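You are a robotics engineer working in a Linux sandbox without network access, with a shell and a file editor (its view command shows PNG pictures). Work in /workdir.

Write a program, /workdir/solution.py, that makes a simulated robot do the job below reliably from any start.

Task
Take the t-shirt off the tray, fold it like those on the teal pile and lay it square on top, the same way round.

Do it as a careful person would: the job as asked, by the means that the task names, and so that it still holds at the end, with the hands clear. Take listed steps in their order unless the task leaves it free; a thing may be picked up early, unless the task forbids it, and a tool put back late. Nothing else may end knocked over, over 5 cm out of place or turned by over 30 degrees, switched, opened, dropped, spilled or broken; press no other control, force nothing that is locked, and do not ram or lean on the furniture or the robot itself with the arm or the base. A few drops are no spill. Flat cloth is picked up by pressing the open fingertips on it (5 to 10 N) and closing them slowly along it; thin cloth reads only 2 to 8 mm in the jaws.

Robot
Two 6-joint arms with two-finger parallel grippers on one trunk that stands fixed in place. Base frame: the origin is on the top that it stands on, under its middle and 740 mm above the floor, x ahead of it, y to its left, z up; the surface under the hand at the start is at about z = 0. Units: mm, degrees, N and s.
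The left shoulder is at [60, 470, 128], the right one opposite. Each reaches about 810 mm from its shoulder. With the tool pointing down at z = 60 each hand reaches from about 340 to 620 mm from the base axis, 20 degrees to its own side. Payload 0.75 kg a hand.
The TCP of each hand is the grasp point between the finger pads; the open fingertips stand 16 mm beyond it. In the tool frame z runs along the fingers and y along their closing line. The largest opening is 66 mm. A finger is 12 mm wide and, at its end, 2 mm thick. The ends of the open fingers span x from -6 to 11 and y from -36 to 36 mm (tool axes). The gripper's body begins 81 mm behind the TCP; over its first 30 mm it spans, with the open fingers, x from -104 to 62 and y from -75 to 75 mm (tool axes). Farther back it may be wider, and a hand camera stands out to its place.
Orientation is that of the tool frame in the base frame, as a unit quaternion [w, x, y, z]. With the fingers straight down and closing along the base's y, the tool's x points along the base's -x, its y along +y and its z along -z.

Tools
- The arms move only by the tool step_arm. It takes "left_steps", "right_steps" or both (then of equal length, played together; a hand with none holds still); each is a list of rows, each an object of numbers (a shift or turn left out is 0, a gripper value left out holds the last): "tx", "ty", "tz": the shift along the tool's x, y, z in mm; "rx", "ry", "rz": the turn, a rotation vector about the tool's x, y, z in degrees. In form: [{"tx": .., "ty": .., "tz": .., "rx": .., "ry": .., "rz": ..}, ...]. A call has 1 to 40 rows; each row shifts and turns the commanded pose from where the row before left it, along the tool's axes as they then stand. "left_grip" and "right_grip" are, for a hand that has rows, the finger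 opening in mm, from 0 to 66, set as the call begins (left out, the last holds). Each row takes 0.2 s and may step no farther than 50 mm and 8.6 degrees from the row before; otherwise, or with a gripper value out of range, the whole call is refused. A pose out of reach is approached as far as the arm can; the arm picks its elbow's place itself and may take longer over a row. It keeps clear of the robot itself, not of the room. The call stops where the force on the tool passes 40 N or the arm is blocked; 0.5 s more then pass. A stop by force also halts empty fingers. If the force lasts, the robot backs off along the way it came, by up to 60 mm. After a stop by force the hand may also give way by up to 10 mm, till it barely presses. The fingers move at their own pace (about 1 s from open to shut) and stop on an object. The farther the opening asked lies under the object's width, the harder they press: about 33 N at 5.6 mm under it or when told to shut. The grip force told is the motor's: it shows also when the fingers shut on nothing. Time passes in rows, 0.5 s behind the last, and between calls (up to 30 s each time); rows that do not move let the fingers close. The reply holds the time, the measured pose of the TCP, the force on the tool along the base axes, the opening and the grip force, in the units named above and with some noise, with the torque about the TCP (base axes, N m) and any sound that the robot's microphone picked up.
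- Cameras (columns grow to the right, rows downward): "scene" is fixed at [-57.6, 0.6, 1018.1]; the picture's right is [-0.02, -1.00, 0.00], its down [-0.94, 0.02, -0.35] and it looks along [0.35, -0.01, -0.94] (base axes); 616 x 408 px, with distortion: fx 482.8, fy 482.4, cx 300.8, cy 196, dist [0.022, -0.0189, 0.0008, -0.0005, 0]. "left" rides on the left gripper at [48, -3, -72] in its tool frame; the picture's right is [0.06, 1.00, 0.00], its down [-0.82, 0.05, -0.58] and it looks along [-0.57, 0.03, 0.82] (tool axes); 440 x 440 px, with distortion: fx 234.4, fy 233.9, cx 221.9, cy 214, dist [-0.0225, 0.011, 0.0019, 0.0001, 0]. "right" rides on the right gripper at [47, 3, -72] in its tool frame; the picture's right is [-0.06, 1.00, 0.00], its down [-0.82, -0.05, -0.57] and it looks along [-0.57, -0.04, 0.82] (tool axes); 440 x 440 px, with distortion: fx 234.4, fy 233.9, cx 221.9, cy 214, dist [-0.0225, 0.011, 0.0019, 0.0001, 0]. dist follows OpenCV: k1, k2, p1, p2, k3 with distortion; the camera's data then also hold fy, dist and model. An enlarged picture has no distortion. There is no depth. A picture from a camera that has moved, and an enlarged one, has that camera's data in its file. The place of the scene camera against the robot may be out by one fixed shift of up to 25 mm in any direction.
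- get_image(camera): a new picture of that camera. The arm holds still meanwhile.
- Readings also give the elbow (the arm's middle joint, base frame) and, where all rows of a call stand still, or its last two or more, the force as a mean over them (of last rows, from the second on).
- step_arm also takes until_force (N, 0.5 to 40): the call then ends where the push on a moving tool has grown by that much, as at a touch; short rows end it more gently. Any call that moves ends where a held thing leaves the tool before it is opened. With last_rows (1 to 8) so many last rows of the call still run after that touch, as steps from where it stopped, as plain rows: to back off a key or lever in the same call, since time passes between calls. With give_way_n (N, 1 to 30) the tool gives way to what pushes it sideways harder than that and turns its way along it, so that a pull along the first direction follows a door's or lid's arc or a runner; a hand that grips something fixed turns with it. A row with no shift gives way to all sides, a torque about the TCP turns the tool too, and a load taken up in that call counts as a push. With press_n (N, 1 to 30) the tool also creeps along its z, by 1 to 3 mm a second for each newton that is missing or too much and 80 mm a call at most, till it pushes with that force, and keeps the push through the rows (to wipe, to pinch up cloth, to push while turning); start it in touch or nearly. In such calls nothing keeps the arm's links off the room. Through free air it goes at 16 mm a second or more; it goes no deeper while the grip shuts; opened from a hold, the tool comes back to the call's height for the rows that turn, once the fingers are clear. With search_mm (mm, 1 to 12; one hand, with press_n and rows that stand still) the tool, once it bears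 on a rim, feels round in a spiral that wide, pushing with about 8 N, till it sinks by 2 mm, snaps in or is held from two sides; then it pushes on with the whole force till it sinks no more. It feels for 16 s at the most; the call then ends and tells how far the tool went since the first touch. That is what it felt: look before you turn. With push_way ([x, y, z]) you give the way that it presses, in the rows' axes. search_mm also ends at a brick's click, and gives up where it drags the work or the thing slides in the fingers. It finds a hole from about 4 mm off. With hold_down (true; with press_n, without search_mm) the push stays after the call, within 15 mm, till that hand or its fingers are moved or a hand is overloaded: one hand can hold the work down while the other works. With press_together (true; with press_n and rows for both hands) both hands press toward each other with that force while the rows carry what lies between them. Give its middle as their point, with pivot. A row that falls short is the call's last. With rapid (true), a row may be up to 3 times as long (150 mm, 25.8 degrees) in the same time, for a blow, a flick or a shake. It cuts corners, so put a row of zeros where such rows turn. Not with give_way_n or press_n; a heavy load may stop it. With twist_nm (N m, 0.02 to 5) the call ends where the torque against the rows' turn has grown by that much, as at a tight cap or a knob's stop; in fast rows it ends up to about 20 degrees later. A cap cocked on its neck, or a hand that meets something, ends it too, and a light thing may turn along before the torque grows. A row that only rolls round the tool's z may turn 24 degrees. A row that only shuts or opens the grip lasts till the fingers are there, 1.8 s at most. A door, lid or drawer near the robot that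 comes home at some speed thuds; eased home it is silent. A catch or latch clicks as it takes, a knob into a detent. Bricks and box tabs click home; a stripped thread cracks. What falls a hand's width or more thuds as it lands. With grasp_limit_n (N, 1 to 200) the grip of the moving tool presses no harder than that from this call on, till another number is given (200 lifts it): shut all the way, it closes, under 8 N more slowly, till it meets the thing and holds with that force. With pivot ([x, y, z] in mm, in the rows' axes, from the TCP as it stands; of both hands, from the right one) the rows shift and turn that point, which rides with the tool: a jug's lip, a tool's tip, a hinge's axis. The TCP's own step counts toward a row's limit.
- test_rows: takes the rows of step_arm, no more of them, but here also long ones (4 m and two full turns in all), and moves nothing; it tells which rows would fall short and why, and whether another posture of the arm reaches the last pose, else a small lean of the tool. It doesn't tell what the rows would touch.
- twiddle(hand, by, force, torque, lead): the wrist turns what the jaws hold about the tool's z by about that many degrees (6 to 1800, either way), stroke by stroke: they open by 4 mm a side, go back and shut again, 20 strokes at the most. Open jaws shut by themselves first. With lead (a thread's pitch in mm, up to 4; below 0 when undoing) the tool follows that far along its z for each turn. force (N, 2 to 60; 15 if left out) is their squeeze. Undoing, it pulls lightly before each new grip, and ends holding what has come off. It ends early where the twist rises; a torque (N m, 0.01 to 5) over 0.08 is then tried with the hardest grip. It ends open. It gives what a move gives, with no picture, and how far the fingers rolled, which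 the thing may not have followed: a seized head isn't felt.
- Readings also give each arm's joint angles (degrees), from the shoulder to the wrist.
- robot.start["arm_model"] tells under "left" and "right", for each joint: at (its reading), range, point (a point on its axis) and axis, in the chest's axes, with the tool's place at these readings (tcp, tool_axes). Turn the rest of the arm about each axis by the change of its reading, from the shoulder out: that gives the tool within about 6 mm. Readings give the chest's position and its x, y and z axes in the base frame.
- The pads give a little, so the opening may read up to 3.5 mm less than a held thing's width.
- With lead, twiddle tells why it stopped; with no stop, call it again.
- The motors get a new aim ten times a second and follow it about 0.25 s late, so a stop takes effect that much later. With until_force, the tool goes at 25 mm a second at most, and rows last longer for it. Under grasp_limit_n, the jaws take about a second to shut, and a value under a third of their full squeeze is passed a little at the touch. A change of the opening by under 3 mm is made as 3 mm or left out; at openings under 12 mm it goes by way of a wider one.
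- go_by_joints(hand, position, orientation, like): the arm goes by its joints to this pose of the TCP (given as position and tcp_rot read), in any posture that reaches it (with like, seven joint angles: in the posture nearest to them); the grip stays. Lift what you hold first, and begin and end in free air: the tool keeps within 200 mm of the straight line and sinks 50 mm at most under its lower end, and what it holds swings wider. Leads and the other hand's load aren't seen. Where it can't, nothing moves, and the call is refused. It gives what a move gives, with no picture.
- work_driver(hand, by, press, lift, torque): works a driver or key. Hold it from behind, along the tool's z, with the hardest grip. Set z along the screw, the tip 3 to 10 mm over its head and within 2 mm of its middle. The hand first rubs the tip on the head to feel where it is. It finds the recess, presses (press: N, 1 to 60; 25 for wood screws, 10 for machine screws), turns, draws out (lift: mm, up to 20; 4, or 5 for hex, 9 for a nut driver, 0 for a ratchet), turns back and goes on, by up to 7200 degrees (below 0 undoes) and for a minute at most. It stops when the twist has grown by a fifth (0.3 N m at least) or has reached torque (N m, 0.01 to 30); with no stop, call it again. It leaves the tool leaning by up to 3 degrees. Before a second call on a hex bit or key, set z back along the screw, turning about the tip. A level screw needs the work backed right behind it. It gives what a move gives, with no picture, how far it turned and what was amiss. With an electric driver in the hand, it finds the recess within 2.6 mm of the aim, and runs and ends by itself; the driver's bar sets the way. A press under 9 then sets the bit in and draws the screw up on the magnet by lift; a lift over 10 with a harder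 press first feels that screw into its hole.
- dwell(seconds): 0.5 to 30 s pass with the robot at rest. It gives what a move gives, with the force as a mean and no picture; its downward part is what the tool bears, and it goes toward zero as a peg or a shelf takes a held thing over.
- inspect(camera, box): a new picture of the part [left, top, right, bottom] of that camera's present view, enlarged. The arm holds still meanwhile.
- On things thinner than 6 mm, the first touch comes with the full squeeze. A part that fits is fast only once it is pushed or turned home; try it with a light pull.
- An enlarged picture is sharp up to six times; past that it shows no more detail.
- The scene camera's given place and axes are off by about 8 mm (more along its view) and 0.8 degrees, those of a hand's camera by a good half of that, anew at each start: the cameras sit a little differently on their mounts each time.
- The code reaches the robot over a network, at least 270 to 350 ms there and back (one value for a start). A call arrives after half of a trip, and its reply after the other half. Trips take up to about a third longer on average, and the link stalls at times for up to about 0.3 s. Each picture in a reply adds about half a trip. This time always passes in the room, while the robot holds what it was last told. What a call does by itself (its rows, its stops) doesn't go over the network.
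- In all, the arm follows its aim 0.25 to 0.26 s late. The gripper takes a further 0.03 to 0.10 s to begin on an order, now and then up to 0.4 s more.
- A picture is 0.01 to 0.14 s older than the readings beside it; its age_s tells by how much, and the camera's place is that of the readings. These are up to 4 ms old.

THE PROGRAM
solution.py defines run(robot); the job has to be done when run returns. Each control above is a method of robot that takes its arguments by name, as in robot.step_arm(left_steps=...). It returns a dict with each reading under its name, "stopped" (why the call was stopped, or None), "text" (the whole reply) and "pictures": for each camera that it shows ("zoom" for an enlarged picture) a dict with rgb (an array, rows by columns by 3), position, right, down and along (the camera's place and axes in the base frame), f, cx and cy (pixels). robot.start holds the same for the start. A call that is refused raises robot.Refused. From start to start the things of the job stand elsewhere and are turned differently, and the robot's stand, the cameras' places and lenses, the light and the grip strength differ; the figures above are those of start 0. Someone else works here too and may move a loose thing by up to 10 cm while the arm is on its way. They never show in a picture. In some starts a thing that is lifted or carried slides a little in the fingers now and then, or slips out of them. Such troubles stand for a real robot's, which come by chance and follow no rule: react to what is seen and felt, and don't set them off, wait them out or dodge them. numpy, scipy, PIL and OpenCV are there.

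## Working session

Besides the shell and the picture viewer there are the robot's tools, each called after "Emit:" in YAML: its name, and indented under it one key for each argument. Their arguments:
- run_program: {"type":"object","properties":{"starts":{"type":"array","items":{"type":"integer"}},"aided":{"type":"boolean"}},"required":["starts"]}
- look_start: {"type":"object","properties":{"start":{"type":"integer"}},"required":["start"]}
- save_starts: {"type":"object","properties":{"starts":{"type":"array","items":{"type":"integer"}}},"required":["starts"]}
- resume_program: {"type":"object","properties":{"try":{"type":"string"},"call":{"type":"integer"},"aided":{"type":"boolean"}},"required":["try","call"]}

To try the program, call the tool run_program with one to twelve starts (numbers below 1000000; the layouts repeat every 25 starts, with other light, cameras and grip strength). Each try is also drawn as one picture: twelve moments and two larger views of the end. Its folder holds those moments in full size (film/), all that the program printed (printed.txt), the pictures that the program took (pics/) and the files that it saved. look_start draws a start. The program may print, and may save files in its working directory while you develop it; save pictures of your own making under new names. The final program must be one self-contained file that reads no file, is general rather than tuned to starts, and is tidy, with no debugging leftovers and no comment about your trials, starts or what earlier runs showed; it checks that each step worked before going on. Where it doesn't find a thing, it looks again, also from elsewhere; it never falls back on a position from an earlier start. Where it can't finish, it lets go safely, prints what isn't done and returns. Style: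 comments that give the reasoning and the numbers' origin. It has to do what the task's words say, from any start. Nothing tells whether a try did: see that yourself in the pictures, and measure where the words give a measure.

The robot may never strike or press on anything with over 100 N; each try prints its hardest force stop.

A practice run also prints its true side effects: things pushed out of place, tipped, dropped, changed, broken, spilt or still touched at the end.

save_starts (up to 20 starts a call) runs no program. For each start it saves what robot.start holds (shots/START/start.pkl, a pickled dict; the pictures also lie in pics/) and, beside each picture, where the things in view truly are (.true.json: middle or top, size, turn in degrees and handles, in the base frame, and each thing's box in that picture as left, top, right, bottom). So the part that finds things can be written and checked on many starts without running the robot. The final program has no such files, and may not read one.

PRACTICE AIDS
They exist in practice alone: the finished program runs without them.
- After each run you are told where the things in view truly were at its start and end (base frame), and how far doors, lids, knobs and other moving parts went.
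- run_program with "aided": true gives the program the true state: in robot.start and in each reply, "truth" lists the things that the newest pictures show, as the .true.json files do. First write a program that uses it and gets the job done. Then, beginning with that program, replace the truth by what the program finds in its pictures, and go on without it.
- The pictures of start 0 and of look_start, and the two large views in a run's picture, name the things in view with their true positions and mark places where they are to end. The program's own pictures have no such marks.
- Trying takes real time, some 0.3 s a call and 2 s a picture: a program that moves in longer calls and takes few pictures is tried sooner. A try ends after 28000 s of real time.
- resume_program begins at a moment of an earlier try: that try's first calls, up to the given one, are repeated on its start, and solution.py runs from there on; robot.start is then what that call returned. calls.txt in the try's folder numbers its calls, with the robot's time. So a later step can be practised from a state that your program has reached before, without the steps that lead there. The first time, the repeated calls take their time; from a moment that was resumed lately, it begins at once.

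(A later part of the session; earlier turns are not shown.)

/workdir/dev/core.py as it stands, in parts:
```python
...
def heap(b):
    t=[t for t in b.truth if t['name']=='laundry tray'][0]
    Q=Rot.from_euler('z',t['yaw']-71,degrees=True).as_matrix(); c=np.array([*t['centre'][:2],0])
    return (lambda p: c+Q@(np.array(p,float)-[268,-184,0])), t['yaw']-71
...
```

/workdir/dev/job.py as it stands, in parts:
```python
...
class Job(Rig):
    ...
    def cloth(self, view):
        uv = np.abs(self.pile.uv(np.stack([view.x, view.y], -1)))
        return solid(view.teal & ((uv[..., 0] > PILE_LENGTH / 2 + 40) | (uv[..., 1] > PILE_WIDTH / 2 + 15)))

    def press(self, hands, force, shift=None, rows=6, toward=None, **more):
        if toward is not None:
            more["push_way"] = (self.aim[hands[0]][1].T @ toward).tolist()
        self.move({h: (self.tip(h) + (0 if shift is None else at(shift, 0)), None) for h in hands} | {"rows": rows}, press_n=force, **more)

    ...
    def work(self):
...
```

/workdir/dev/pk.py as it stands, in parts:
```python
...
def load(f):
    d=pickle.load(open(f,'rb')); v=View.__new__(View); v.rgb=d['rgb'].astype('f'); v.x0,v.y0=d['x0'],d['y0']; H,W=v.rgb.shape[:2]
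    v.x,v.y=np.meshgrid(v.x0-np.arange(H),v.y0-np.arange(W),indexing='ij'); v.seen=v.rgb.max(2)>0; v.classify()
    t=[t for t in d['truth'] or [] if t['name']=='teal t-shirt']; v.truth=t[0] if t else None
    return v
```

```bash
cd /workdir; cat > dev/part1.py <<'E'
"""Takes the T-shirt off the tray, folds it like those on the pile and lays it square on top of them.

1. Line up the scene camera and both arms, which read some degrees off, by looking at the fingertips.
2. Lift the shirt off the tray and slide the tray aside: a flat shirt needs all the table that both hands reach.
3. Shake the shirt out until it lies face down, with its collar away from the robot.
4. Turn both sides in and bring the hem up to the shoulders.
5. Slide the pile to where both hands reach it and lay the shirt on it, print up and collar toward the robot.
6. Slide the pile and the tray back to where they stood.

Each step is checked by the finger gap or in a picture; a fold that is not neat is shaken out and made again.
Units are mm, degrees and N in the base frame, in which the table top is z = 0 and its far edge x = 525.
"""
import cv2
import numpy as np
from scipy import ndimage
from scipy.optimize import least_squares, minimize
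from scipy.spatial import cKDTree
from scipy.spatial.transform import Rotation

HANDS = ("left", "right")
SIDE = {"left": 1.0, "right": -1.0}
OTHER = {"left": "right", "right": "left"}
UP = np.array([0.0, 0.0, 1.0])

# The robot's data sheet and arm model. TIP is the middle of the fingertips in the tool frame.
SHOULDER = {"left": np.array([60.0, 470.0, 128.0]), "right": np.array([60.0, -470.0, 128.0])}
UPPER_ARM, FOREARM, WRIST_TO_TCP = 306.0, 300.0, 200.0
TIP = np.array([2.5, 0.0, 16.0])

# The shirt's measures when flat: u runs from the shoulders to the hem, v from the middle to one side.
LENGTH, HALF_WIDTH = 503.0, 175.0
SLEEVE_TIP = (112, 268)
HALF_OUTLINE = [(13, 0, "collar"), (11, 30, "collar"), (0, 58, "collar"), (14, 77, "shoulder"), (53, 175, "sleeve"),
                (*SLEEVE_TIP, "sleeve"), (215, 207, "sleeve"), (206, 180, "armpit"), (270, 179, "waist"),
                (LENGTH - 130, 176, "hip"), (LENGTH, 174, "hem"), (LENGTH, 0, None)]
SLEEVE, BOTTOM = ("shoulder", "sleeve", "armpit"), ("hip", "hem")
NECK_TO_LOGO, LOGO_TO_LETTERS = 133.0, 57.0

# The measures of the folded shirts on the pile; their neck lies 13 mm inside the near edge.
PILE_SIZE, PILE_TOP = np.array([244.0, 215.0]), 41.0
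PILE_LENGTH, PILE_WIDTH = PILE_SIZE
PILE_NECK = 13 - PILE_LENGTH / 2

# The shirt is worked on this far to the right, which leaves room for the pile on its left.
MIDDLE = -55.0

# Robot time after which a lesser fold is accepted, and after which no more is tried: the job has to end in time.
LENIENT_AFTER, GIVE_UP_AFTER = 2200.0, 3200.0


class Trouble(Exception):
    """A step did not work."""


# Measuring a picture that doesn't show what it should ends in a ValueError (an empty selection).
FAULTS = (Trouble, ValueError)
def note(*what): pass  #D
def show(name, view, *marks, **more): pass  #D


# ---------------------------------------------------------------- geometry

def unit(v):
    v = np.asarray(v, float)
    return v / max(np.linalg.norm(v), 1e-9)


def dist(a, b):
    return float(np.linalg.norm(np.asarray(a, float) - b))


def heading(v):
    return float(np.degrees(np.arctan2(v[1], v[0])))


def way(angle):
    return np.array([np.cos(np.radians(angle)), np.sin(np.radians(angle))])


def wrap(angle, period=360.0):
    return (angle + period / 2) % period - period / 2


def at(xy, z):
    return np.array([xy[0], xy[1], z], float)


def turn(vector):
    return Rotation.from_rotvec(vector).as_matrix()


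def degrees_between(rot, other):
    return np.degrees(Rotation.from_matrix(rot.T @ other).magnitude())


class Frame:
    """Axes u and v on the table."""

    def __init__(self, origin, angle):
        self.origin, self.angle = np.asarray(origin, float), angle
        self.axes = np.array([way(angle), way(angle + 90)])

    def xy(self, *uv):
        return self.origin + np.asarray(uv if len(uv) == 2 else uv[0], float) @ self.axes

    def uv(self, xy):
        return (np.asarray(xy, float) - self.origin) @ self.axes.T


def extent(uv, axis, where, band=8):
    """Least and greatest value along one axis, within a band across the other."""
    values = uv[np.abs(uv[:, 1 - axis] - where) < band, axis]
    if not len(values):
        raise Trouble("the shirt is not where it should lie")
    return np.array([values.min(), values.max()])


# ---------------------------------------------------------------- arms

def tool(yaw, tilt=0.0, forward=0.0):
    """Fingers down and closing across yaw; their tips then swing by tilt toward yaw and by forward toward +x."""
    rot = turn(UP * np.radians(yaw)) @ turn([0, -np.radians(tilt), 0]) @ np.diag([-1.0, 1.0, -1.0])
    return turn([0, -np.radians(forward), 0]) @ rot


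def pair(x, y, z, half, tilt=25.0, forward=0.0, yaw=90.0):
    """Both hands side by side and leaning apart, so that their bodies and cameras clear each other."""
    return {h: ([x, y + SIDE[h] * half, z], tool(-SIDE[h] * yaw, tilt, forward)) for h in HANDS}


def spread(x, z, forward=0.0, half=240.0):
    """Both hands upright and as far apart as sleeve tips that are held just short of taut."""
    return pair(x, 0, z, half, 0, forward, 65)


def posture(hand, tcp, rot):
    """Distance from shoulder to wrist, bend of the wrist and the six joint axes, with the elbow up."""
    wrist = tcp - WRIST_TO_TCP * rot[:, 2]
    span = wrist - SHOULDER[hand]
    stretch = np.linalg.norm(span)
    out = unit(span * [1, 1, 0])
    d = min(stretch, UPPER_ARM + FOREARM - 0.1)
    rise = np.arctan2(span[2], span @ out) + np.arccos((UPPER_ARM**2 + d * d - FOREARM**2) / (2 * UPPER_ARM * d))
    elbow = SHOULDER[hand] + UPPER_ARM * (np.cos(rise) * out + np.sin(rise) * UP)
    fore, across = unit(wrist - elbow), np.cross(UP, out)
    axes = [(SHOULDER[hand], UP), (SHOULDER[hand], across), (elbow, across),
            (wrist, fore), (wrist, unit(np.cross(fore, rot[:, 2]))), (wrist, rot[:, 2])]
    return stretch, np.degrees(np.arccos(np.clip(fore @ rot[:, 2], -1, 1))), axes


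def offset_pose(hand, tcp, rot, offsets):
    """The tool's pose after small turns (radians) of the six joints."""
    axes = posture(hand, tcp, rot)[2]
    shift = sum(o * np.cross(axis, tcp - point) for o, (point, axis) in zip(offsets, axes))
    return tcp + shift, turn(sum(o * axis for o, (_, axis) in zip(offsets, axes))) @ rot


def reaches(hand, tip, rot):
    """True while the elbow stays bent (588 of 606 mm) and the wrist inside its range."""
    stretch, bend, _ = posture(hand, tip - rot @ TIP, rot)
    return stretch < 588 and bend < 118


def leaned(hand, tip, rot):
    """The orientation, with the fingers pointed outward by as little as the reach demands."""
    axis = -np.cross(UP, unit((tip - SHOULDER[hand]) * [1, 1, 0]))
    for coarse in np.arange(0.0, 100.0, 2.0):
        if reaches(hand, tip, turn(axis * np.radians(coarse)) @ rot):
            rots = [turn(axis * np.radians(lean)) @ rot for lean in np.arange(max(coarse - 1.75, 0), coarse + 0.1, 0.25)]
            return next(r for r in rots if reaches(hand, tip, r))
    raise Trouble(f"the {hand} hand can't reach {np.round(tip)}")


def pinch_pose(hand, xy, yaw, least_tilt=0.0):
    """Level fingertips that close across yaw, or as near to that as the reach allows; None if out of reach."""
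    out = heading(np.asarray(xy, float) - SHOULDER[hand][:2])
    off = wrap(yaw - out, 180)
    for share in np.linspace(1, 0, 11):
        for tilt in np.arange(least_tilt, 43, 3.0):
            rot = tool(out + off * share, tilt)
            if reaches(hand, at(xy, 70), rot):
                return rot
    return None


def on_table(hand, xy):
    """The spot, kept inside the table's far edge and so far from the camera pole at the origin that the hand clears it."""
    own_side = SIDE[hand] * xy[1]
    return np.array([np.clip(xy[0], 98 if own_side < 10 else 88 if own_side < 130 else 50, 512), xy[1]])


# ---------------------------------------------------------------- pictures

def project(cam, points):
    p = np.asarray(points, float) - cam["position"]
    depth = np.maximum(p @ cam["along"], 1.0)
    x, y = p @ cam["right"] / depth, p @ cam["down"] / depth
    if "dist" in cam:
        k1, k2, p1, p2, k3 = cam["dist"]
        r2 = np.minimum(x * x + y * y, 4.0)
        g = 1 + k1 * r2 + k2 * r2**2 + k3 * r2**3
        x, y = x * g + 2 * p1 * x * y + p2 * (r2 + 2 * x * x), y * g + p1 * (r2 + 2 * y * y) + 2 * p2 * x * y
    return np.stack([cam["f"] * x + cam["cx"], cam.get("fy", cam["f"]) * y + cam["cy"]], -1)


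def shifted(cam, error):
    """The camera moved by error[:3] and turned by error[3:6] (radians)."""
    rot = turn(error[3:6])
    return dict(cam, position=cam["position"] + error[:3], **{k: rot @ cam[k] for k in ("right", "down", "along")})


def largest(mask):
    labels, count = ndimage.label(mask)
    return labels == 1 + np.argmax(np.bincount(labels.ravel())[1:]) if count else mask


def solid(mask):
    """The largest patch of cloth, without specks and without the holes that its print leaves."""
    mask = ndimage.binary_closing(ndimage.binary_opening(mask, np.ones((3, 3))), np.ones((5, 5)))
    mask = ndimage.binary_fill_holes(largest(mask))
    if mask.sum() < 3000:
        raise Trouble("no teal cloth is in sight")
    return mask


def fingertip_pixel(cam, tcp, rot):
    """The end of the shut fingers: the farthest point of the one dark, colourless patch."""
    image = cv2.GaussianBlur(cam["rgb"], (0, 0), 1.0).astype(float)
    high, low = image.max(2), image.min(2)
    dark = (high < 0.5 * np.percentile(high, 75)) & (high - low < 0.38 * high + 3)
    dark = largest(ndimage.binary_opening(dark, np.ones((3, 3))))
    if dark.sum() < 500:
        return None
    pixels = np.argwhere(dark)[:, ::-1].astype(float)
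    along = pixels @ unit(project(cam, tcp + 16 * rot[:, 2]) - project(cam, tcp - 20 * rot[:, 2]))
    return pixels[along > along.max() - 2].mean(0)


class View:
    """Pictures redrawn from straight above on a level plane, one pixel to the millimetre.

    Later pictures only fill in what earlier ones miss. Colours are told by ratios, which brightness leaves alone.
    """

    def __init__(self, cams, z, xs, ys):
        self.cams, self.x0, self.y0 = cams, xs[1], ys[1]
        self.x, self.y = np.meshgrid(np.arange(xs[1], xs[0], -1.0), np.arange(ys[1], ys[0], -1.0), indexing="ij")
        grid = np.stack([self.x, self.y, np.full_like(self.x, z)], -1)
        self.rgb = np.zeros(grid.shape, np.float32)
        self.seen = np.zeros(self.x.shape, bool)
        for cam in cams:
            col, row = np.moveaxis(project(cam, grid), 2, 0).astype(np.float32)
            rows, cols = cam["rgb"].shape[:2]
            new = (col > 1) & (col < cols - 2) & (row > 1) & (row < rows - 2) & ~self.seen
            self.rgb[new] = cv2.remap(cam["rgb"], col, row, cv2.INTER_LINEAR)[new] * cam.get("gain", 1)
            self.seen |= new
        self.soft = cv2.GaussianBlur(self.rgb, (0, 0), 1.2) + 0.01
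        r, g, b = np.moveaxis(self.soft, 2, 0)
        self.teal = (g > 1.25 * r) & (b > 1.15 * r) & self.seen

    def hidden_side(self):
        """The side on which cloth runs out of the pictures, if it does."""
        cut = self.y[self.teal & ndimage.binary_dilation(~self.seen, iterations=3)]
        if np.sum(cut > -120) > 30 or self.teal.sum() < 5000:
            return "left"
        return "right" if len(cut) > 30 else None

    def grain(self):
        """The picture's fine pattern, with its contrast evened out."""
        def blur(image, sigma):
            weight = cv2.GaussianBlur(self.seen * 1.0, (0, 0), sigma) + 1e-6
            return cv2.GaussianBlur(image * self.seen, (0, 0), sigma) / weight

        light = np.log(self.rgb[..., 0].astype(float) + 5)
        detail = blur(light, 2.5) - blur(light, 12)
        return self.seen * detail / np.sqrt(blur(detail**2, 25) + 1e-5)

    def xy(self, pixels):
        pixels = np.asarray(pixels, float)
        return np.stack([self.x0 - pixels[..., 1], self.y0 - pixels[..., 0]], -1)

    def px(self, xy):
        xy = np.asarray(xy, float)
        return np.stack([self.y0 - xy[..., 1], self.x0 - xy[..., 0]], -1)

    def points(self, mask):
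        return np.stack([self.x[mask], self.y[mask]], -1)

    def near(self, xy, radius):
        return np.hypot(self.x - xy[0], self.y - xy[1]) < radius

    def outline(self, mask):
        found = cv2.findContours(mask.astype(np.uint8), cv2.RETR_EXTERNAL, cv2.CHAIN_APPROX_NONE)[0]
        return self.xy(max(found, key=len)[:, 0])

    def rectangle(self, mask):
        """Frame of the smallest rectangle round a patch, u pointing away from the robot, with size, box and outline."""
        outline = self.outline(mask)
        box = self.xy(cv2.boxPoints(cv2.minAreaRect(self.px(outline).astype(np.float32))))
        a, b = sorted((box[1] - box[0], box[2] - box[1]), key=lambda edge: abs(edge[1]))
        frame = Frame(box.mean(0), wrap(heading(a), 180))
        frame.size, frame.box, frame.outline = np.linalg.norm([a, b], axis=1), box, outline
        return frame

    def printed(self, mask):
        """White and yellow ink within the cloth: both hold far more red than teal does."""
        red, green = self.soft[..., 0], self.soft[..., 1]
        return ndimage.binary_erosion(mask, iterations=8) & (red > 0.8 * green) & (red > 1.8 * np.median(red[mask]))

    def inside(self, mask, point, margin):
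        """The spot nearest to a point that lies a margin inside the patch."""
        depth = ndimage.distance_transform_edt(mask)
        points = self.points(depth >= min(margin, depth.max()))
        return points[np.argmin(np.linalg.norm(points - point, axis=1))]

    def far_end(self, mask, direction):
        """A pinch 16 mm inside the patch's farthest corner in a direction, and the heading from there into the patch."""
        points = self.points(mask)
        along = points @ direction
        end = points[along > along.max() - 4]
        end = end[np.argmin(np.linalg.norm(end - end.mean(0), axis=1))]
        inward = unit(points[np.linalg.norm(points - end, axis=1) < 45].mean(0) - end)
        return end + 16 * inward, heading(inward)


def aligned(cam, scene):
    """A hand camera's picture, turned until the wood grain in it falls on that in the scene picture.

    A hand is up to 6 degrees off its reading, which would shift what it sees on the table by centimetres.
    """
    area = (-100, 660), (cam["position"][1] - 520, cam["position"][1] + 520)
    own, known = View([cam], 0, *area), View([scene], 0, *area)
    shared = ndimage.binary_erosion(own.seen & known.seen, iterations=8) & (known.x > 40) & (known.x < 535)
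    if shared.sum() < 8000:
        return cam
    every = slice(None, None, shared.sum() // 3000)
    points = known.points(shared)[every]
    rays = np.c_[points, np.zeros(len(points))] - cam["position"]
    target, grain = known.grain()[shared][every], own.grain()

    def mismatch(degrees):
        back = rays @ turn(np.radians(degrees))
        pixels = own.px(cam["position"][:2] - back[:, :2] * cam["position"][2] / back[:, 2:])
        likeness = np.mean(target * ndimage.map_coordinates(grain, pixels.T[::-1], order=1))
        return 0.002 * np.sum(np.square(degrees)) - likeness

    steps = np.arange(-6, 6.1, 0.6)
    guess = np.array(min(((a, b, c) for a in steps for b in steps for c in steps[2:-2:2]), key=mismatch))
    fit = minimize(mismatch, guess, method="Nelder-Mead",
                   options={"initial_simplex": guess + 0.4 * np.eye(4, 3), "xatol": 0.02})
    gain = np.median(known.rgb[shared]) / np.median(own.rgb[shared])
    return dict(shifted(cam, np.r_[0, 0, 0, np.radians(fit.x)]) if fit.fun < -0.2 else cam, gain=gain)


def footprint(cams, top, beyond):
    """The rectangle that a pile covers, left of y = beyond. Seen aslant, only that is teal both at its foot and at its top."""
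    area = (90, 560), (beyond, 840)
    high, low = View(cams, top - 8, *area), View(cams, 8, *area)
    found = high.rectangle(solid(high.teal & low.teal))
    show("footprint", high, lines=[found.box]); note("footprint", found.origin, round(found.angle, 1), found.size)  #D
    return found


def find_print(view, frame):
    """Where the print puts the neck in a frame, the lettering's slant, and its distance beyond the logo (0 if hidden)."""
    ink = view.printed(solid(view.teal))
    yellow = view.soft[..., 2] < 0.7 * view.soft[..., 0]
    logo = frame.uv(view.points(ink & largest(ndimage.binary_dilation(ink, iterations=3) & ~yellow)))
    letters = frame.uv(view.points(ink & yellow))
    if len(logo) < 1000:
        raise Trouble("the print does not show")
    slant = spacing = 0.0
    if len(letters) > 200 and np.ptp(letters[:, 1]) > 70:
        slant = -np.degrees(np.arctan(np.polyfit(letters[:, 1], letters[:, 0], 1)[0]))
        spacing = letters[:, 0].mean() - logo[:, 0].mean()
    return logo.mean(0) - NECK_TO_LOGO * way(slant), slant, spacing


# ---------------------------------------------------------------- the shirt's shape

def pattern():
    """Points every 8 mm along the flat shirt's outline: their places, outward normals, parts and sides."""
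    rows = []
    for (u0, v0, name), (u1, v1, _) in zip(HALF_OUTLINE, HALF_OUTLINE[1:]):
        a, b = np.array([u0, v0]), np.array([u1, v1])
        count = round(dist(a, b) / 8)
        du, dv = unit(b - a)
        for share in (np.arange(count) + 0.5) / count:
            for side in (1, -1):
                rows.append(((a + (b - a) * share) * [1, side], np.array([-dv, du * side]), name, side))
    return [np.array(column) for column in zip(*rows)]


POINTS, NORMALS, PARTS, SIDES = pattern()


def plane(numbers):
    return np.stack([numbers.real, numbers.imag], -1)


def stray(uv, margin):
    """Share of an outline that lies beside or beyond the pattern's hem end, where a true hem has no cloth."""
    u, v = uv[..., 0], np.abs(uv[..., 1])
    return np.mean((u > LENGTH + margin) | (u > LENGTH - 150) & (v > HALF_WIDTH + margin), -1)


class Outline:
    """The edge of the shirt as it lies, in which parts of the pattern are looked for."""

    def __init__(self, view, mask):
        raw = view.outline(mask)
        self.points = ndimage.gaussian_filter1d(raw, 2, axis=0, mode="wrap")
        tangent = ndimage.gaussian_filter1d(raw, 4, axis=0, order=1, mode="wrap")
        normals = tangent[:, ::-1] * [1, -1] / np.maximum(np.linalg.norm(tangent, axis=1, keepdims=True), 1e-6)
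        self.normals = normals * np.sign(np.sum(normals * (raw - raw.mean(0))))
        self.tree = cKDTree(self.points)

    def hem_corner(self):
        """Place and outward direction of a far, square corner whose straight legs (155 mm) are too long for a sleeve's."""
        length = np.r_[0, np.cumsum(np.linalg.norm(np.diff(self.points, axis=0), axis=1))]
        here, offsets = np.arange(0, length[-1], 3.0), np.linspace(15, 155, 15)
        index = np.searchsorted(length, (here[:, None, None] + np.array([offsets, -offsets])) % length[-1])
        legs, corner = self.points[index] @ [1, 1j], np.searchsorted(length, here)
        chords = legs[..., -1] - legs[..., 0]
        chords /= np.maximum(np.abs(chords), 1e-6)
        bow = np.abs(((legs - legs[..., :1]) / (chords[..., None] + 1e-9)).imag).max((1, 2))
        skew = np.abs(90 - np.abs(np.angle(chords[:, 0] * chords[:, 1].conj(), deg=True)))
        outward = -plane(chords.sum(1))
        good = (bow < 7) & (skew < 22) & (np.sum(outward * self.normals[corner], 1) > 0) & (outward[:, 0] > 0.3)
        if not good.any():
            return None
        best = np.argmin(np.where(good, bow, np.inf))
        return self.points[corner[best]], unit(outward[best])

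    def agreement(self, points, normals, width):
        """For each point, 0 to 1: how well it lies on the outline and faces the same way; and its nearest outline point."""
        gaps, nearest = self.tree.query(points, distance_upper_bound=3 * width)
        nearest = np.minimum(nearest, len(self.points) - 1)
        facing = np.sum(normals * self.normals[nearest], -1)
        return np.exp(-0.5 * (gaps / width) ** 2) * np.clip((facing - 0.8) / 0.15, 0, 1), nearest

    def refine(self, frame, points, normals, width):
        """One least-squares step that slides and turns the pattern onto the outline."""
        placed = frame.xy(points)
        weight, nearest = self.agreement(placed, normals @ frame.axes, width)
        centre, across = placed.mean(0), self.normals[nearest]
        arm = placed - centre
        rows = np.c_[across, (arm[:, 0] * across[:, 1] - arm[:, 1] * across[:, 0]) / 100]
        miss = np.sum((self.points[nearest] - placed) * across, 1)
        step = np.linalg.solve(rows.T @ (rows * weight[:, None]) + 0.2 * np.eye(3), rows.T @ (miss * weight))
        spin = step[2] / 100
        return Frame(centre + step[:2] + turn(UP * spin)[:2, :2] @ (frame.origin - centre), frame.angle + np.degrees(spin))

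    def fit(self, parts, side=None):
        """The shirt's frame that best lays these parts of the pattern on the outline; its score is the share that fits.

        Cloth edges wave by about 8 mm. Candidates come from laying 14 pattern points on every outline point in turn.
        """
        chosen = np.isin(PARTS, parts) & ((SIDES == side) | (side is None))
        points, normals = POINTS[chosen], NORMALS[chosen]
        penalty = 3 if parts == BOTTOM else 0
        z, n = points @ [1, 1j], normals @ [1, 1j]
        anchors = np.linspace(0, len(z) - 1, 14).astype(int)
        spin = (self.normals[::4] @ [1, 1j])[:, None] / n[anchors]
        shift = ((self.points[::4] @ [1, 1j])[:, None] - spin * z[anchors]).reshape(-1, 1)
        spin = spin.reshape(-1, 1)
        scores = self.agreement(plane(spin * z[::3] + shift), plane(spin * n[::3]), 12)[0].mean(1)
        scores -= penalty * stray(plane((self.points[::12] @ [1, 1j] - shift) / spin), 25)
        found = []
        for k in np.argsort(-scores)[:40]:
            frame = Frame(plane(shift[k, 0]), np.angle(spin[k, 0], deg=True))
            for width in (16, 16, 12, 12, 8, 8, 8):
                frame = self.refine(frame, points, normals, width)
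            frame.side = side
            frame.score = (self.agreement(frame.xy(points), normals @ frame.axes, 8)[0].mean()
                           - penalty * stray(frame.uv(self.points), 15))
            found.append(frame)
        return max(found, key=lambda frame: frame.score)


def measure_laid(points):
    """Frame of a shirt that lies with its collar away from the robot, with the measures that tell how flat it is."""
    xs = np.arange(140, 331, 10)
    slope, y = np.polyfit(xs, [extent(points, 1, x, 2).mean() for x in xs], 1)
    shirt = Frame([560, y + slope * 560], heading([-1, -slope]))
    uv = shirt.uv(points)
    # The collar hangs over the table's edge, so u = 0 is reckoned from the sloping shoulder seams.
    seam_u, seam_v, _ = zip(*HALF_OUTLINE[3:5])
    shoulders = [np.mean([extent(uv, 0, s * v, 2)[0] - np.interp(v, seam_v, seam_u) for v in (100, 120, 140)]) for s in (1, -1)]
    shirt = Frame(shirt.xy(np.mean(shoulders), 0), shirt.angle)
    uv = shirt.uv(points)
    shirt.hem = np.array([extent(uv, 0, v)[1] for v in (-140, 0, 140)])
    shirt.width = min(np.ptp(extent(uv, 1, u)) for u in (250, 300, 350, 400, 440))
    shirt.sleeve = min(extent(uv, 1, 115, 55) * [-1, 1])
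    shirt.skew = abs(shoulders[0] - shoulders[1])
    note("laid", shirt.origin, round(shirt.angle, 1), shirt.hem, round(shirt.width), round(shirt.sleeve), round(shirt.skew))  #D
    return shirt


def ready_to_fold(shirt, slack):
    """In its place, and of nearly full length and width: any crease or tucked sleeve makes it smaller than the pattern."""
    in_place = abs(wrap(shirt.angle - 180)) < 5 and abs(shirt.origin[0] - 557) < 18 and abs(shirt.origin[1] - MIDDLE) < 35
    return (in_place and shirt.hem.min() > LENGTH - 48 - slack and np.ptp(shirt.hem) < 22 + slack and shirt.skew < 14 + slack
            and shirt.width > 2 * HALF_WIDTH - 17 - slack and shirt.sleeve > HALF_WIDTH + 30 - slack)


# ---------------------------------------------------------------- moving and looking

class Rig:
    """Moves the fingertips in the base frame, with the errors of joints and scene camera taken out."""

    def __init__(self, robot):
        self.robot, self.now = robot, robot.start
        self.scene = robot.start["pictures"]["scene"]
        self.scene_error = np.zeros(6)
        self.offsets = {h: np.zeros(6) for h in HANDS}
        # aim: the TCP's commanded pose, as the robot counts it; goal: the true pose of the fingertips that it stands for.
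        self.aim, self.goal = {}, {}
        self.adopt(HANDS)

    def call(self, name, **arguments):
        try:
            reply = getattr(self.robot, name)(**arguments)
        except self.robot.Refused as refusal:
            raise Trouble(str(refusal)) from refusal
        if "left_position" in reply:
            self.now = reply
        return reply

    def read(self, hand):
        w, x, y, z = self.now[hand + "_tcp_rot"]
        return np.array(self.now[hand + "_position"], float), Rotation.from_quat([x, y, z, w]).as_matrix()

    def where(self, hand):
        tcp, rot = offset_pose(hand, *self.read(hand), self.offsets[hand])
        return tcp + rot @ TIP, rot

    def adopt(self, hands):
        """Go on from the measured pose, as is needed after a stop or a press."""
        for h in hands:
            self.aim[h], self.goal[h] = self.read(h), self.where(h)

    def tip(self, hand):
        return self.goal[hand][0].copy()

    def above(self, hands, z):
        """A leg straight up to a height, for hands that are lower."""
        return {h: (at(self.tip(h), max(self.tip(h)[2], z)), None) for h in hands}

    def between(self, hand, start, end, share):
        """The pose to command a share of the way from one fingertip pose to another."""
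        tip = start[0] + (end[0] - start[0]) * share
        rot = leaned(hand, tip, start[1] @ turn(Rotation.from_matrix(start[1].T @ end[1]).as_rotvec() * share))
        return offset_pose(hand, tip - rot @ TIP, rot, -self.offsets[hand])

    def plan(self, legs, step):
        """Poses to command, evenly spaced by at most a step and 7.5 degrees, and the fingertip poses at the end."""
        hands = [h for h in HANDS if any(h in leg for leg in legs)]
        last, path, shares = dict(self.goal), [], np.linspace(0, 1, 21)
        for leg in legs:
            ends = {}
            for h in hands:
                tip, rot = leg.get(h, last[h])
                ends[h] = np.array(tip, float), last[h][1] if rot is None else rot
            samples = [{h: self.between(h, last[h], ends[h], share) for h in hands} for share in shares]
            costs = [max(max(dist(a[h][0], b[h][0]) / leg.get("step", step), degrees_between(a[h][1], b[h][1]) / 7.5)
                         for h in hands) + 1e-6 for a, b in zip(samples, samples[1:])]
            spent = np.cumsum([0] + costs)
            count = max(leg.get("rows", 1), int(np.ceil(spent[-1] - 1e-3)))
            for share in np.interp(np.linspace(0, spent[-1], count + 1)[1:], spent, shares):
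                path.append({h: self.between(h, last[h], ends[h], share) for h in hands})
            last.update(ends)
        return path, last

    def move(self, *legs, grip=None, step=45.0, **options):
        """Runs straight legs. A leg maps hands to (fingertip place, orientation or None) and may set "rows" and "step"."""
        grip = grip or {}
        path, ends = self.plan([{h: self.goal[h] for h in grip} | legs[0], *legs[1:]], step)
        rows, aim = {h: [] for h in path[0]}, dict(self.aim)
        for poses in path:
            # A row may step 50 mm and 8.6 degrees at most.
            parts = max(int(np.ceil(max(dist(aim[h][0], p) / 49.5, degrees_between(aim[h][1], r) / 8.5, 0.1)))
                        for h, (p, r) in poses.items())
            for h, (p, r) in poses.items():
                here, rot = aim[h]
                spin = Rotation.from_matrix(rot.T @ r).as_rotvec() / parts
                for _ in range(parts):
                    values = np.r_[rot.T @ (p - here) / parts, np.degrees(spin)]
                    rows[h].append(dict(zip(("tx", "ty", "tz", "rx", "ry", "rz"), map(float, values))))
                    rot = rot @ turn(spin)
                aim[h] = p, r
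        for first in range(0, max(map(len, rows.values())), 40):
            reply = self.call("step_arm", **{h + "_steps": r[first:first + 40] for h, r in rows.items()},
                              **{h + "_grip": float(g) for h, g in grip.items()}, **options)
            if reply["stopped"] or "out of reach" in reply["text"]:
                self.adopt(rows)
                raise Trouble(reply["stopped"] or "an arm fell short of its way")
        self.aim, self.goal = aim, ends

    def park(self, hands=HANDS, **options):
        """Up, then out to the sides, where the hands don't hide the table from the scene camera."""
        self.move(self.above(hands, 130), {h: ([300, SIDE[h] * 540, 240], tool(0)) for h in hands}, **options)

    def zoom(self, points):
        """An enlarged scene picture of the box round some points, or None if they are out of view."""
        uv = project(shifted(self.scene, self.scene_error), points)
        size = self.scene["rgb"].shape[1::-1]
        low, high = np.clip(uv.min(0), 0, size), np.clip(uv.max(0), 0, size)
        if (high - low).min() < 20:
            return None
        return self.call("inspect", camera="scene", box=[int(v) for v in (*low, *high)])["pictures"]["zoom"]

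    def hand_picture(self, hand):
        """The hand's picture at its true pose, cut off above the fingers."""
        cam = self.call("get_image", camera=hand)["pictures"][hand]
        tcp, rot = self.read(hand)
        clear = int(project(cam, tcp + rot @ TIP)[1]) - 24
        true_tcp, true_rot = offset_pose(hand, tcp, rot, self.offsets[hand])
        fix = true_rot @ rot.T
        return dict(cam, rgb=cam["rgb"][:clear], position=true_tcp + fix @ (cam["position"] - tcp),
                    **{k: fix @ cam[k] for k in ("right", "down", "along")})

    def lookout(self, hand, y):
        """Three hand pictures that together span the table's depth."""
        scene = shifted(self.call("get_image", camera="scene")["pictures"]["scene"], self.scene_error)
        cams = []
        for x, tilt in ((170, 0), (215, 14), (290, 24)):
            self.move({hand: ([x, y, 325], tool(0, tilt))}, {"rows": 2}, grip={hand: 66})
            cams.append(aligned(self.hand_picture(hand), scene))
        self.park([hand])
        return cams

    def look(self, xs=(-20, 640), ys=(-400, 470), z=4.0, tiles=1, spare=HANDS):
        """A view of part of the table. Where the scene camera misses cloth, a spare hand looks as well."""
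        cuts = np.linspace(*ys, tiles + 1)
        cams = [self.zoom([[x, y, z] for x in xs for y in part]) for part in zip(cuts, cuts[1:])]
        view = View([shifted(cam, self.scene_error) for cam in cams if cam], z, xs, ys)
        hidden = view.hidden_side()
        if hidden in spare:
            return View(view.cams + self.lookout(hidden, SIDE[hidden] * 210), z, xs, ys)
        if spare and view.teal.sum() < 5000:
            return View(view.cams + self.lookout(spare[0], SIDE[spare[0]] * 40), z, xs, ys)
        return view

    def in_view(self, point):
        uv = project(self.scene, point)
        return bool(np.all(uv > 22) and np.all(uv < np.array(self.scene["rgb"].shape[1::-1]) - 22))

    def sight_fingertips(self, hand):
        """Shows the shut fingers to the scene camera at several heights and tilts; yields what each picture tells."""
        for x, y, z, tilt, yaw in ((400, 300, 40, 45, 90), (330, 150, 40, 45, 100), (230, 180, 40, 45, 110),
                                   (430, 120, 90, 70, 90), (440, 300, 100, 70, 90), (330, 250, 200, 70, 90)):
            # A spot out of view moves inward; on the tray's side the hand stays well above the heap.
            spots = [np.array([x, SIDE[hand] * v, z if hand == "left" and v >= 120 else max(z, 150)]) for v in range(y, -60, -30)]
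            spot = next(filter(self.in_view, spots), None)
            if spot is None:
                continue
            self.move(self.above([hand], spot[2]), {hand: (spot, tool(-SIDE[hand] * yaw, tilt))}, {"rows": 1}, grip={hand: 0})
            tcp, rot = self.read(hand)
            tip = tcp + rot @ TIP
            cam = self.zoom([tip + [a, b, 0] for a in (-60, 60) for b in (-60, 60)])
            pixel = fingertip_pixel(cam, tcp, rot) if cam else None
            if pixel is not None:
                lever = np.array([np.cross(axis, tip - point) for point, axis in posture(hand, tcp, rot)[2]]).T
                yield cam, tip, lever, pixel
        self.park([hand], grip={hand: 50})

    def calibrate(self):
        """Fits the scene camera's pose and the joints' offsets to the sightings, each held to its stated spread."""
        seen = [(i, *sighting) for i, hand in enumerate(HANDS) for sighting in self.sight_fingertips(hand)]
        spread = np.r_[[15.0] * 3, np.radians([0.6] * 3 + [0.5, 0.5, 0.5, 2, 2, 2] * 2)]

        def misses(errors):
            return np.array([(project(shifted(cam, errors), tip + lever @ errors[6 + 6 * i:12 + 6 * i]) - pixel)
                             * dist(tip, cam["position"]) / cam["f"] for i, cam, tip, lever, pixel in seen])

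        while len(seen) >= 5:
            errors = least_squares(lambda e: np.r_[misses(e).ravel(), e / spread], np.zeros(18), x_scale=spread,
                                   loss="soft_l1", f_scale=2.0).x
            left_over = np.hypot(*misses(errors).T)
            if left_over.max() < 4:
                self.scene_error, self.offsets = errors[:6], {"left": errors[6:12], "right": errors[12:]}
                self.goal = {h: self.where(h) for h in HANDS}
                note("calibration", left_over.round(1))  #D
                return
            del seen[np.argmax(left_over)]
        raise Trouble("the scene camera does not see the fingertips")
E
python3 - <<'E'
import pickle,json
s=pickle.load(open('/workdir/shots/21/start.pkl','rb'))
for j in s['arm_model']['left']['joints'] if 'joints' in s['arm_model']['left'] else [s['arm_model']['left']]: print(j)
E
cat dev/mock.py
```

```text
{'at': [0.11, -19.42, 0.0, 91.44, -0.11, 108.42, 0.13], 'range': [[-175.0, 175.0], [-104.0, 70.0], [0.0, 0.0], [2.0, 178.0], [-175.0, 175.0], [-105.0, 126.0], [-175.0, 175.0]], 'point': [[60.0, 470.0, -48.0], [60.0, 470.0, 0.0], [60.0, 470.0, 0.0], [16.4, 470.1, 302.8], [206.6, 469.7, 364.5], [301.8, 469.6, 395.4], [300.9, 469.7, 290.6]], 'axis': [[0.0, 0.0, -1.0], [0.0018, 1.0, 0.0], [0.0, 0.0, 0.0], [0.0018, 1.0, 0.0], [-0.9512, 0.0018, -0.3087], [0.0013, 1.0, 0.0018], [0.0077, -0.0018, 1.0]], 'slides': [False, False, False, False, False, False, False], 'tcp': [300.3, 469.9, 195.6], 'tool_axes': [[-1.0, -0.0019, 0.0069], [-0.0019, 1.0, 0.0018], [-0.0069, 0.0018, -1.0]]}
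"""A kinematic stand-in for the robot that shows recorded top views; only for catching programming errors."""
import sys,pickle,glob,os; sys.path.insert(0,'/workdir/dev')
import numpy as np,cv2
from scipy.spatial.transform import Rotation as R
import base
from base import View,project
class Mock:
    class Refused(Exception): pass
    def __init__(s,start=21):
        s.start=pickle.load(open(f'/workdir/shots/{start}/start.pkl','rb')); s.st=dict(s.start); s.pose={}; s.mount={}
        for h in ('left','right'):
            w,x,y,z=s.start[h+'_tcp_rot']; p,r=np.array(s.start[h+'_position'],float),R.from_quat([x,y,z,w]).as_matrix(); s.pose[h]=[p,r]
            c=s.start['pictures'][h]; s.mount[h]=dict(c,position=r.T@(np.array(c['position'])-p),**{k:r.T@np.array(c[k]) for k in ('right','down','along')})
        rng=np.random.default_rng(0); n=cv2.GaussianBlur(rng.normal(size=(1100,1700)),(0,0),4)*100
        s.bg=np.clip(np.array([170,130,85])*(1+n[...,None]/100),0,255).astype(np.uint8); s.world=s.bg.copy(); s.calls=0
    def clear(s): s.world=s.bg.copy()
    def put(s,pkl,shift=(0,0),only_teal=True):
        d=pickle.load(open(sorted(glob.glob(pkl))[-1],'rb')); im=d['rgb']; f=im.astype(float)
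        m=(f[...,1]>1.25*f[...,0])&(f[...,2]>1.15*f[...,0])
        from scipy import ndimage
        m=ndimage.binary_fill_holes(base.largest(m)) if only_teal else im.max(2)>0
        r,c=np.nonzero(m); s.world[(r+900-d['x0']-shift[0]).astype(int),(c+950-d['y0']-shift[1]).astype(int)]=im[m]
    def tray(s,x,y): s.world[900-x-165:900-x+165,950-y-130:950-y+130]=(170,165,155)
    def render(s,c):
        H,W=c['rgb'].shape[:2]; u,v=np.meshgrid(np.arange(W),np.arange(H)); ray=((u-c['cx'])/c['f'])[...,None]*c['right']+((v-c['cy'])/c['f'])[...,None]*c['down']+c['along']
        p=c['position']+ray*((15-c['position'][2])/np.minimum(ray[...,2],-.01))[...,None]
        c={k:v for k,v in c.items() if k not in('dist','fy')}; c['rgb']=cv2.remap(s.world,(950-p[...,1]).astype('f'),(900-p[...,0]).astype('f'),cv2.INTER_LINEAR,borderMode=cv2.BORDER_REFLECT); return c
    def get_image(s,camera):
        if camera=='scene': c=s.start['pictures']['scene']
        else:
            p,r=s.pose[camera]; m=s.mount[camera]; c=dict(m,position=p+r@m['position'],**{k:r@m[k] for k in ('right','down','along')})
        return dict(pictures={camera:s.render(c)},text='',stopped=None)
    def inspect(s,camera,box):
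        c=s.start['pictures']['scene']; k=2
        return dict(pictures={'zoom':s.render(dict(c,f=c['f']*k,cx=(c['cx']-box[0])*k,cy=(c['cy']-box[1])*k,rgb=np.zeros(((box[3]-box[1])*k,(box[2]-box[0])*k,3))))},text='',stopped=None)
    def step_arm(s,**k):
        import json; json.dumps(k); s.calls+=1; st=dict(s.st,text='',stopped=None,clock=s.calls)
        for h in ('left','right'):
            assert h+'_grip' not in k or h+'_steps' in k
            assert 1<=len(k.get(h+'_steps',[0]))<=40
            for row in k.get(h+'_steps',[]):
                t=np.array([row[a] for a in('tx','ty','tz')]); w=np.array([row[a] for a in('rx','ry','rz')]); assert np.linalg.norm(t)<=50 and np.linalg.norm(w)<=8.6
                p,r=s.pose[h]; s.pose[h]=[p+r@t,r@R.from_rotvec(np.radians(w)).as_matrix()]
            p,r=s.pose[h]; x,y,z,w=R.from_matrix(r).as_quat(); st[h+'_position']=list(p); st[h+'_tcp_rot']=[w,x,y,z]
            if h+'_grip' in k: st[h+'_finger_gap']=max(k[h+'_grip'],3)
        s.st=st; return st
```

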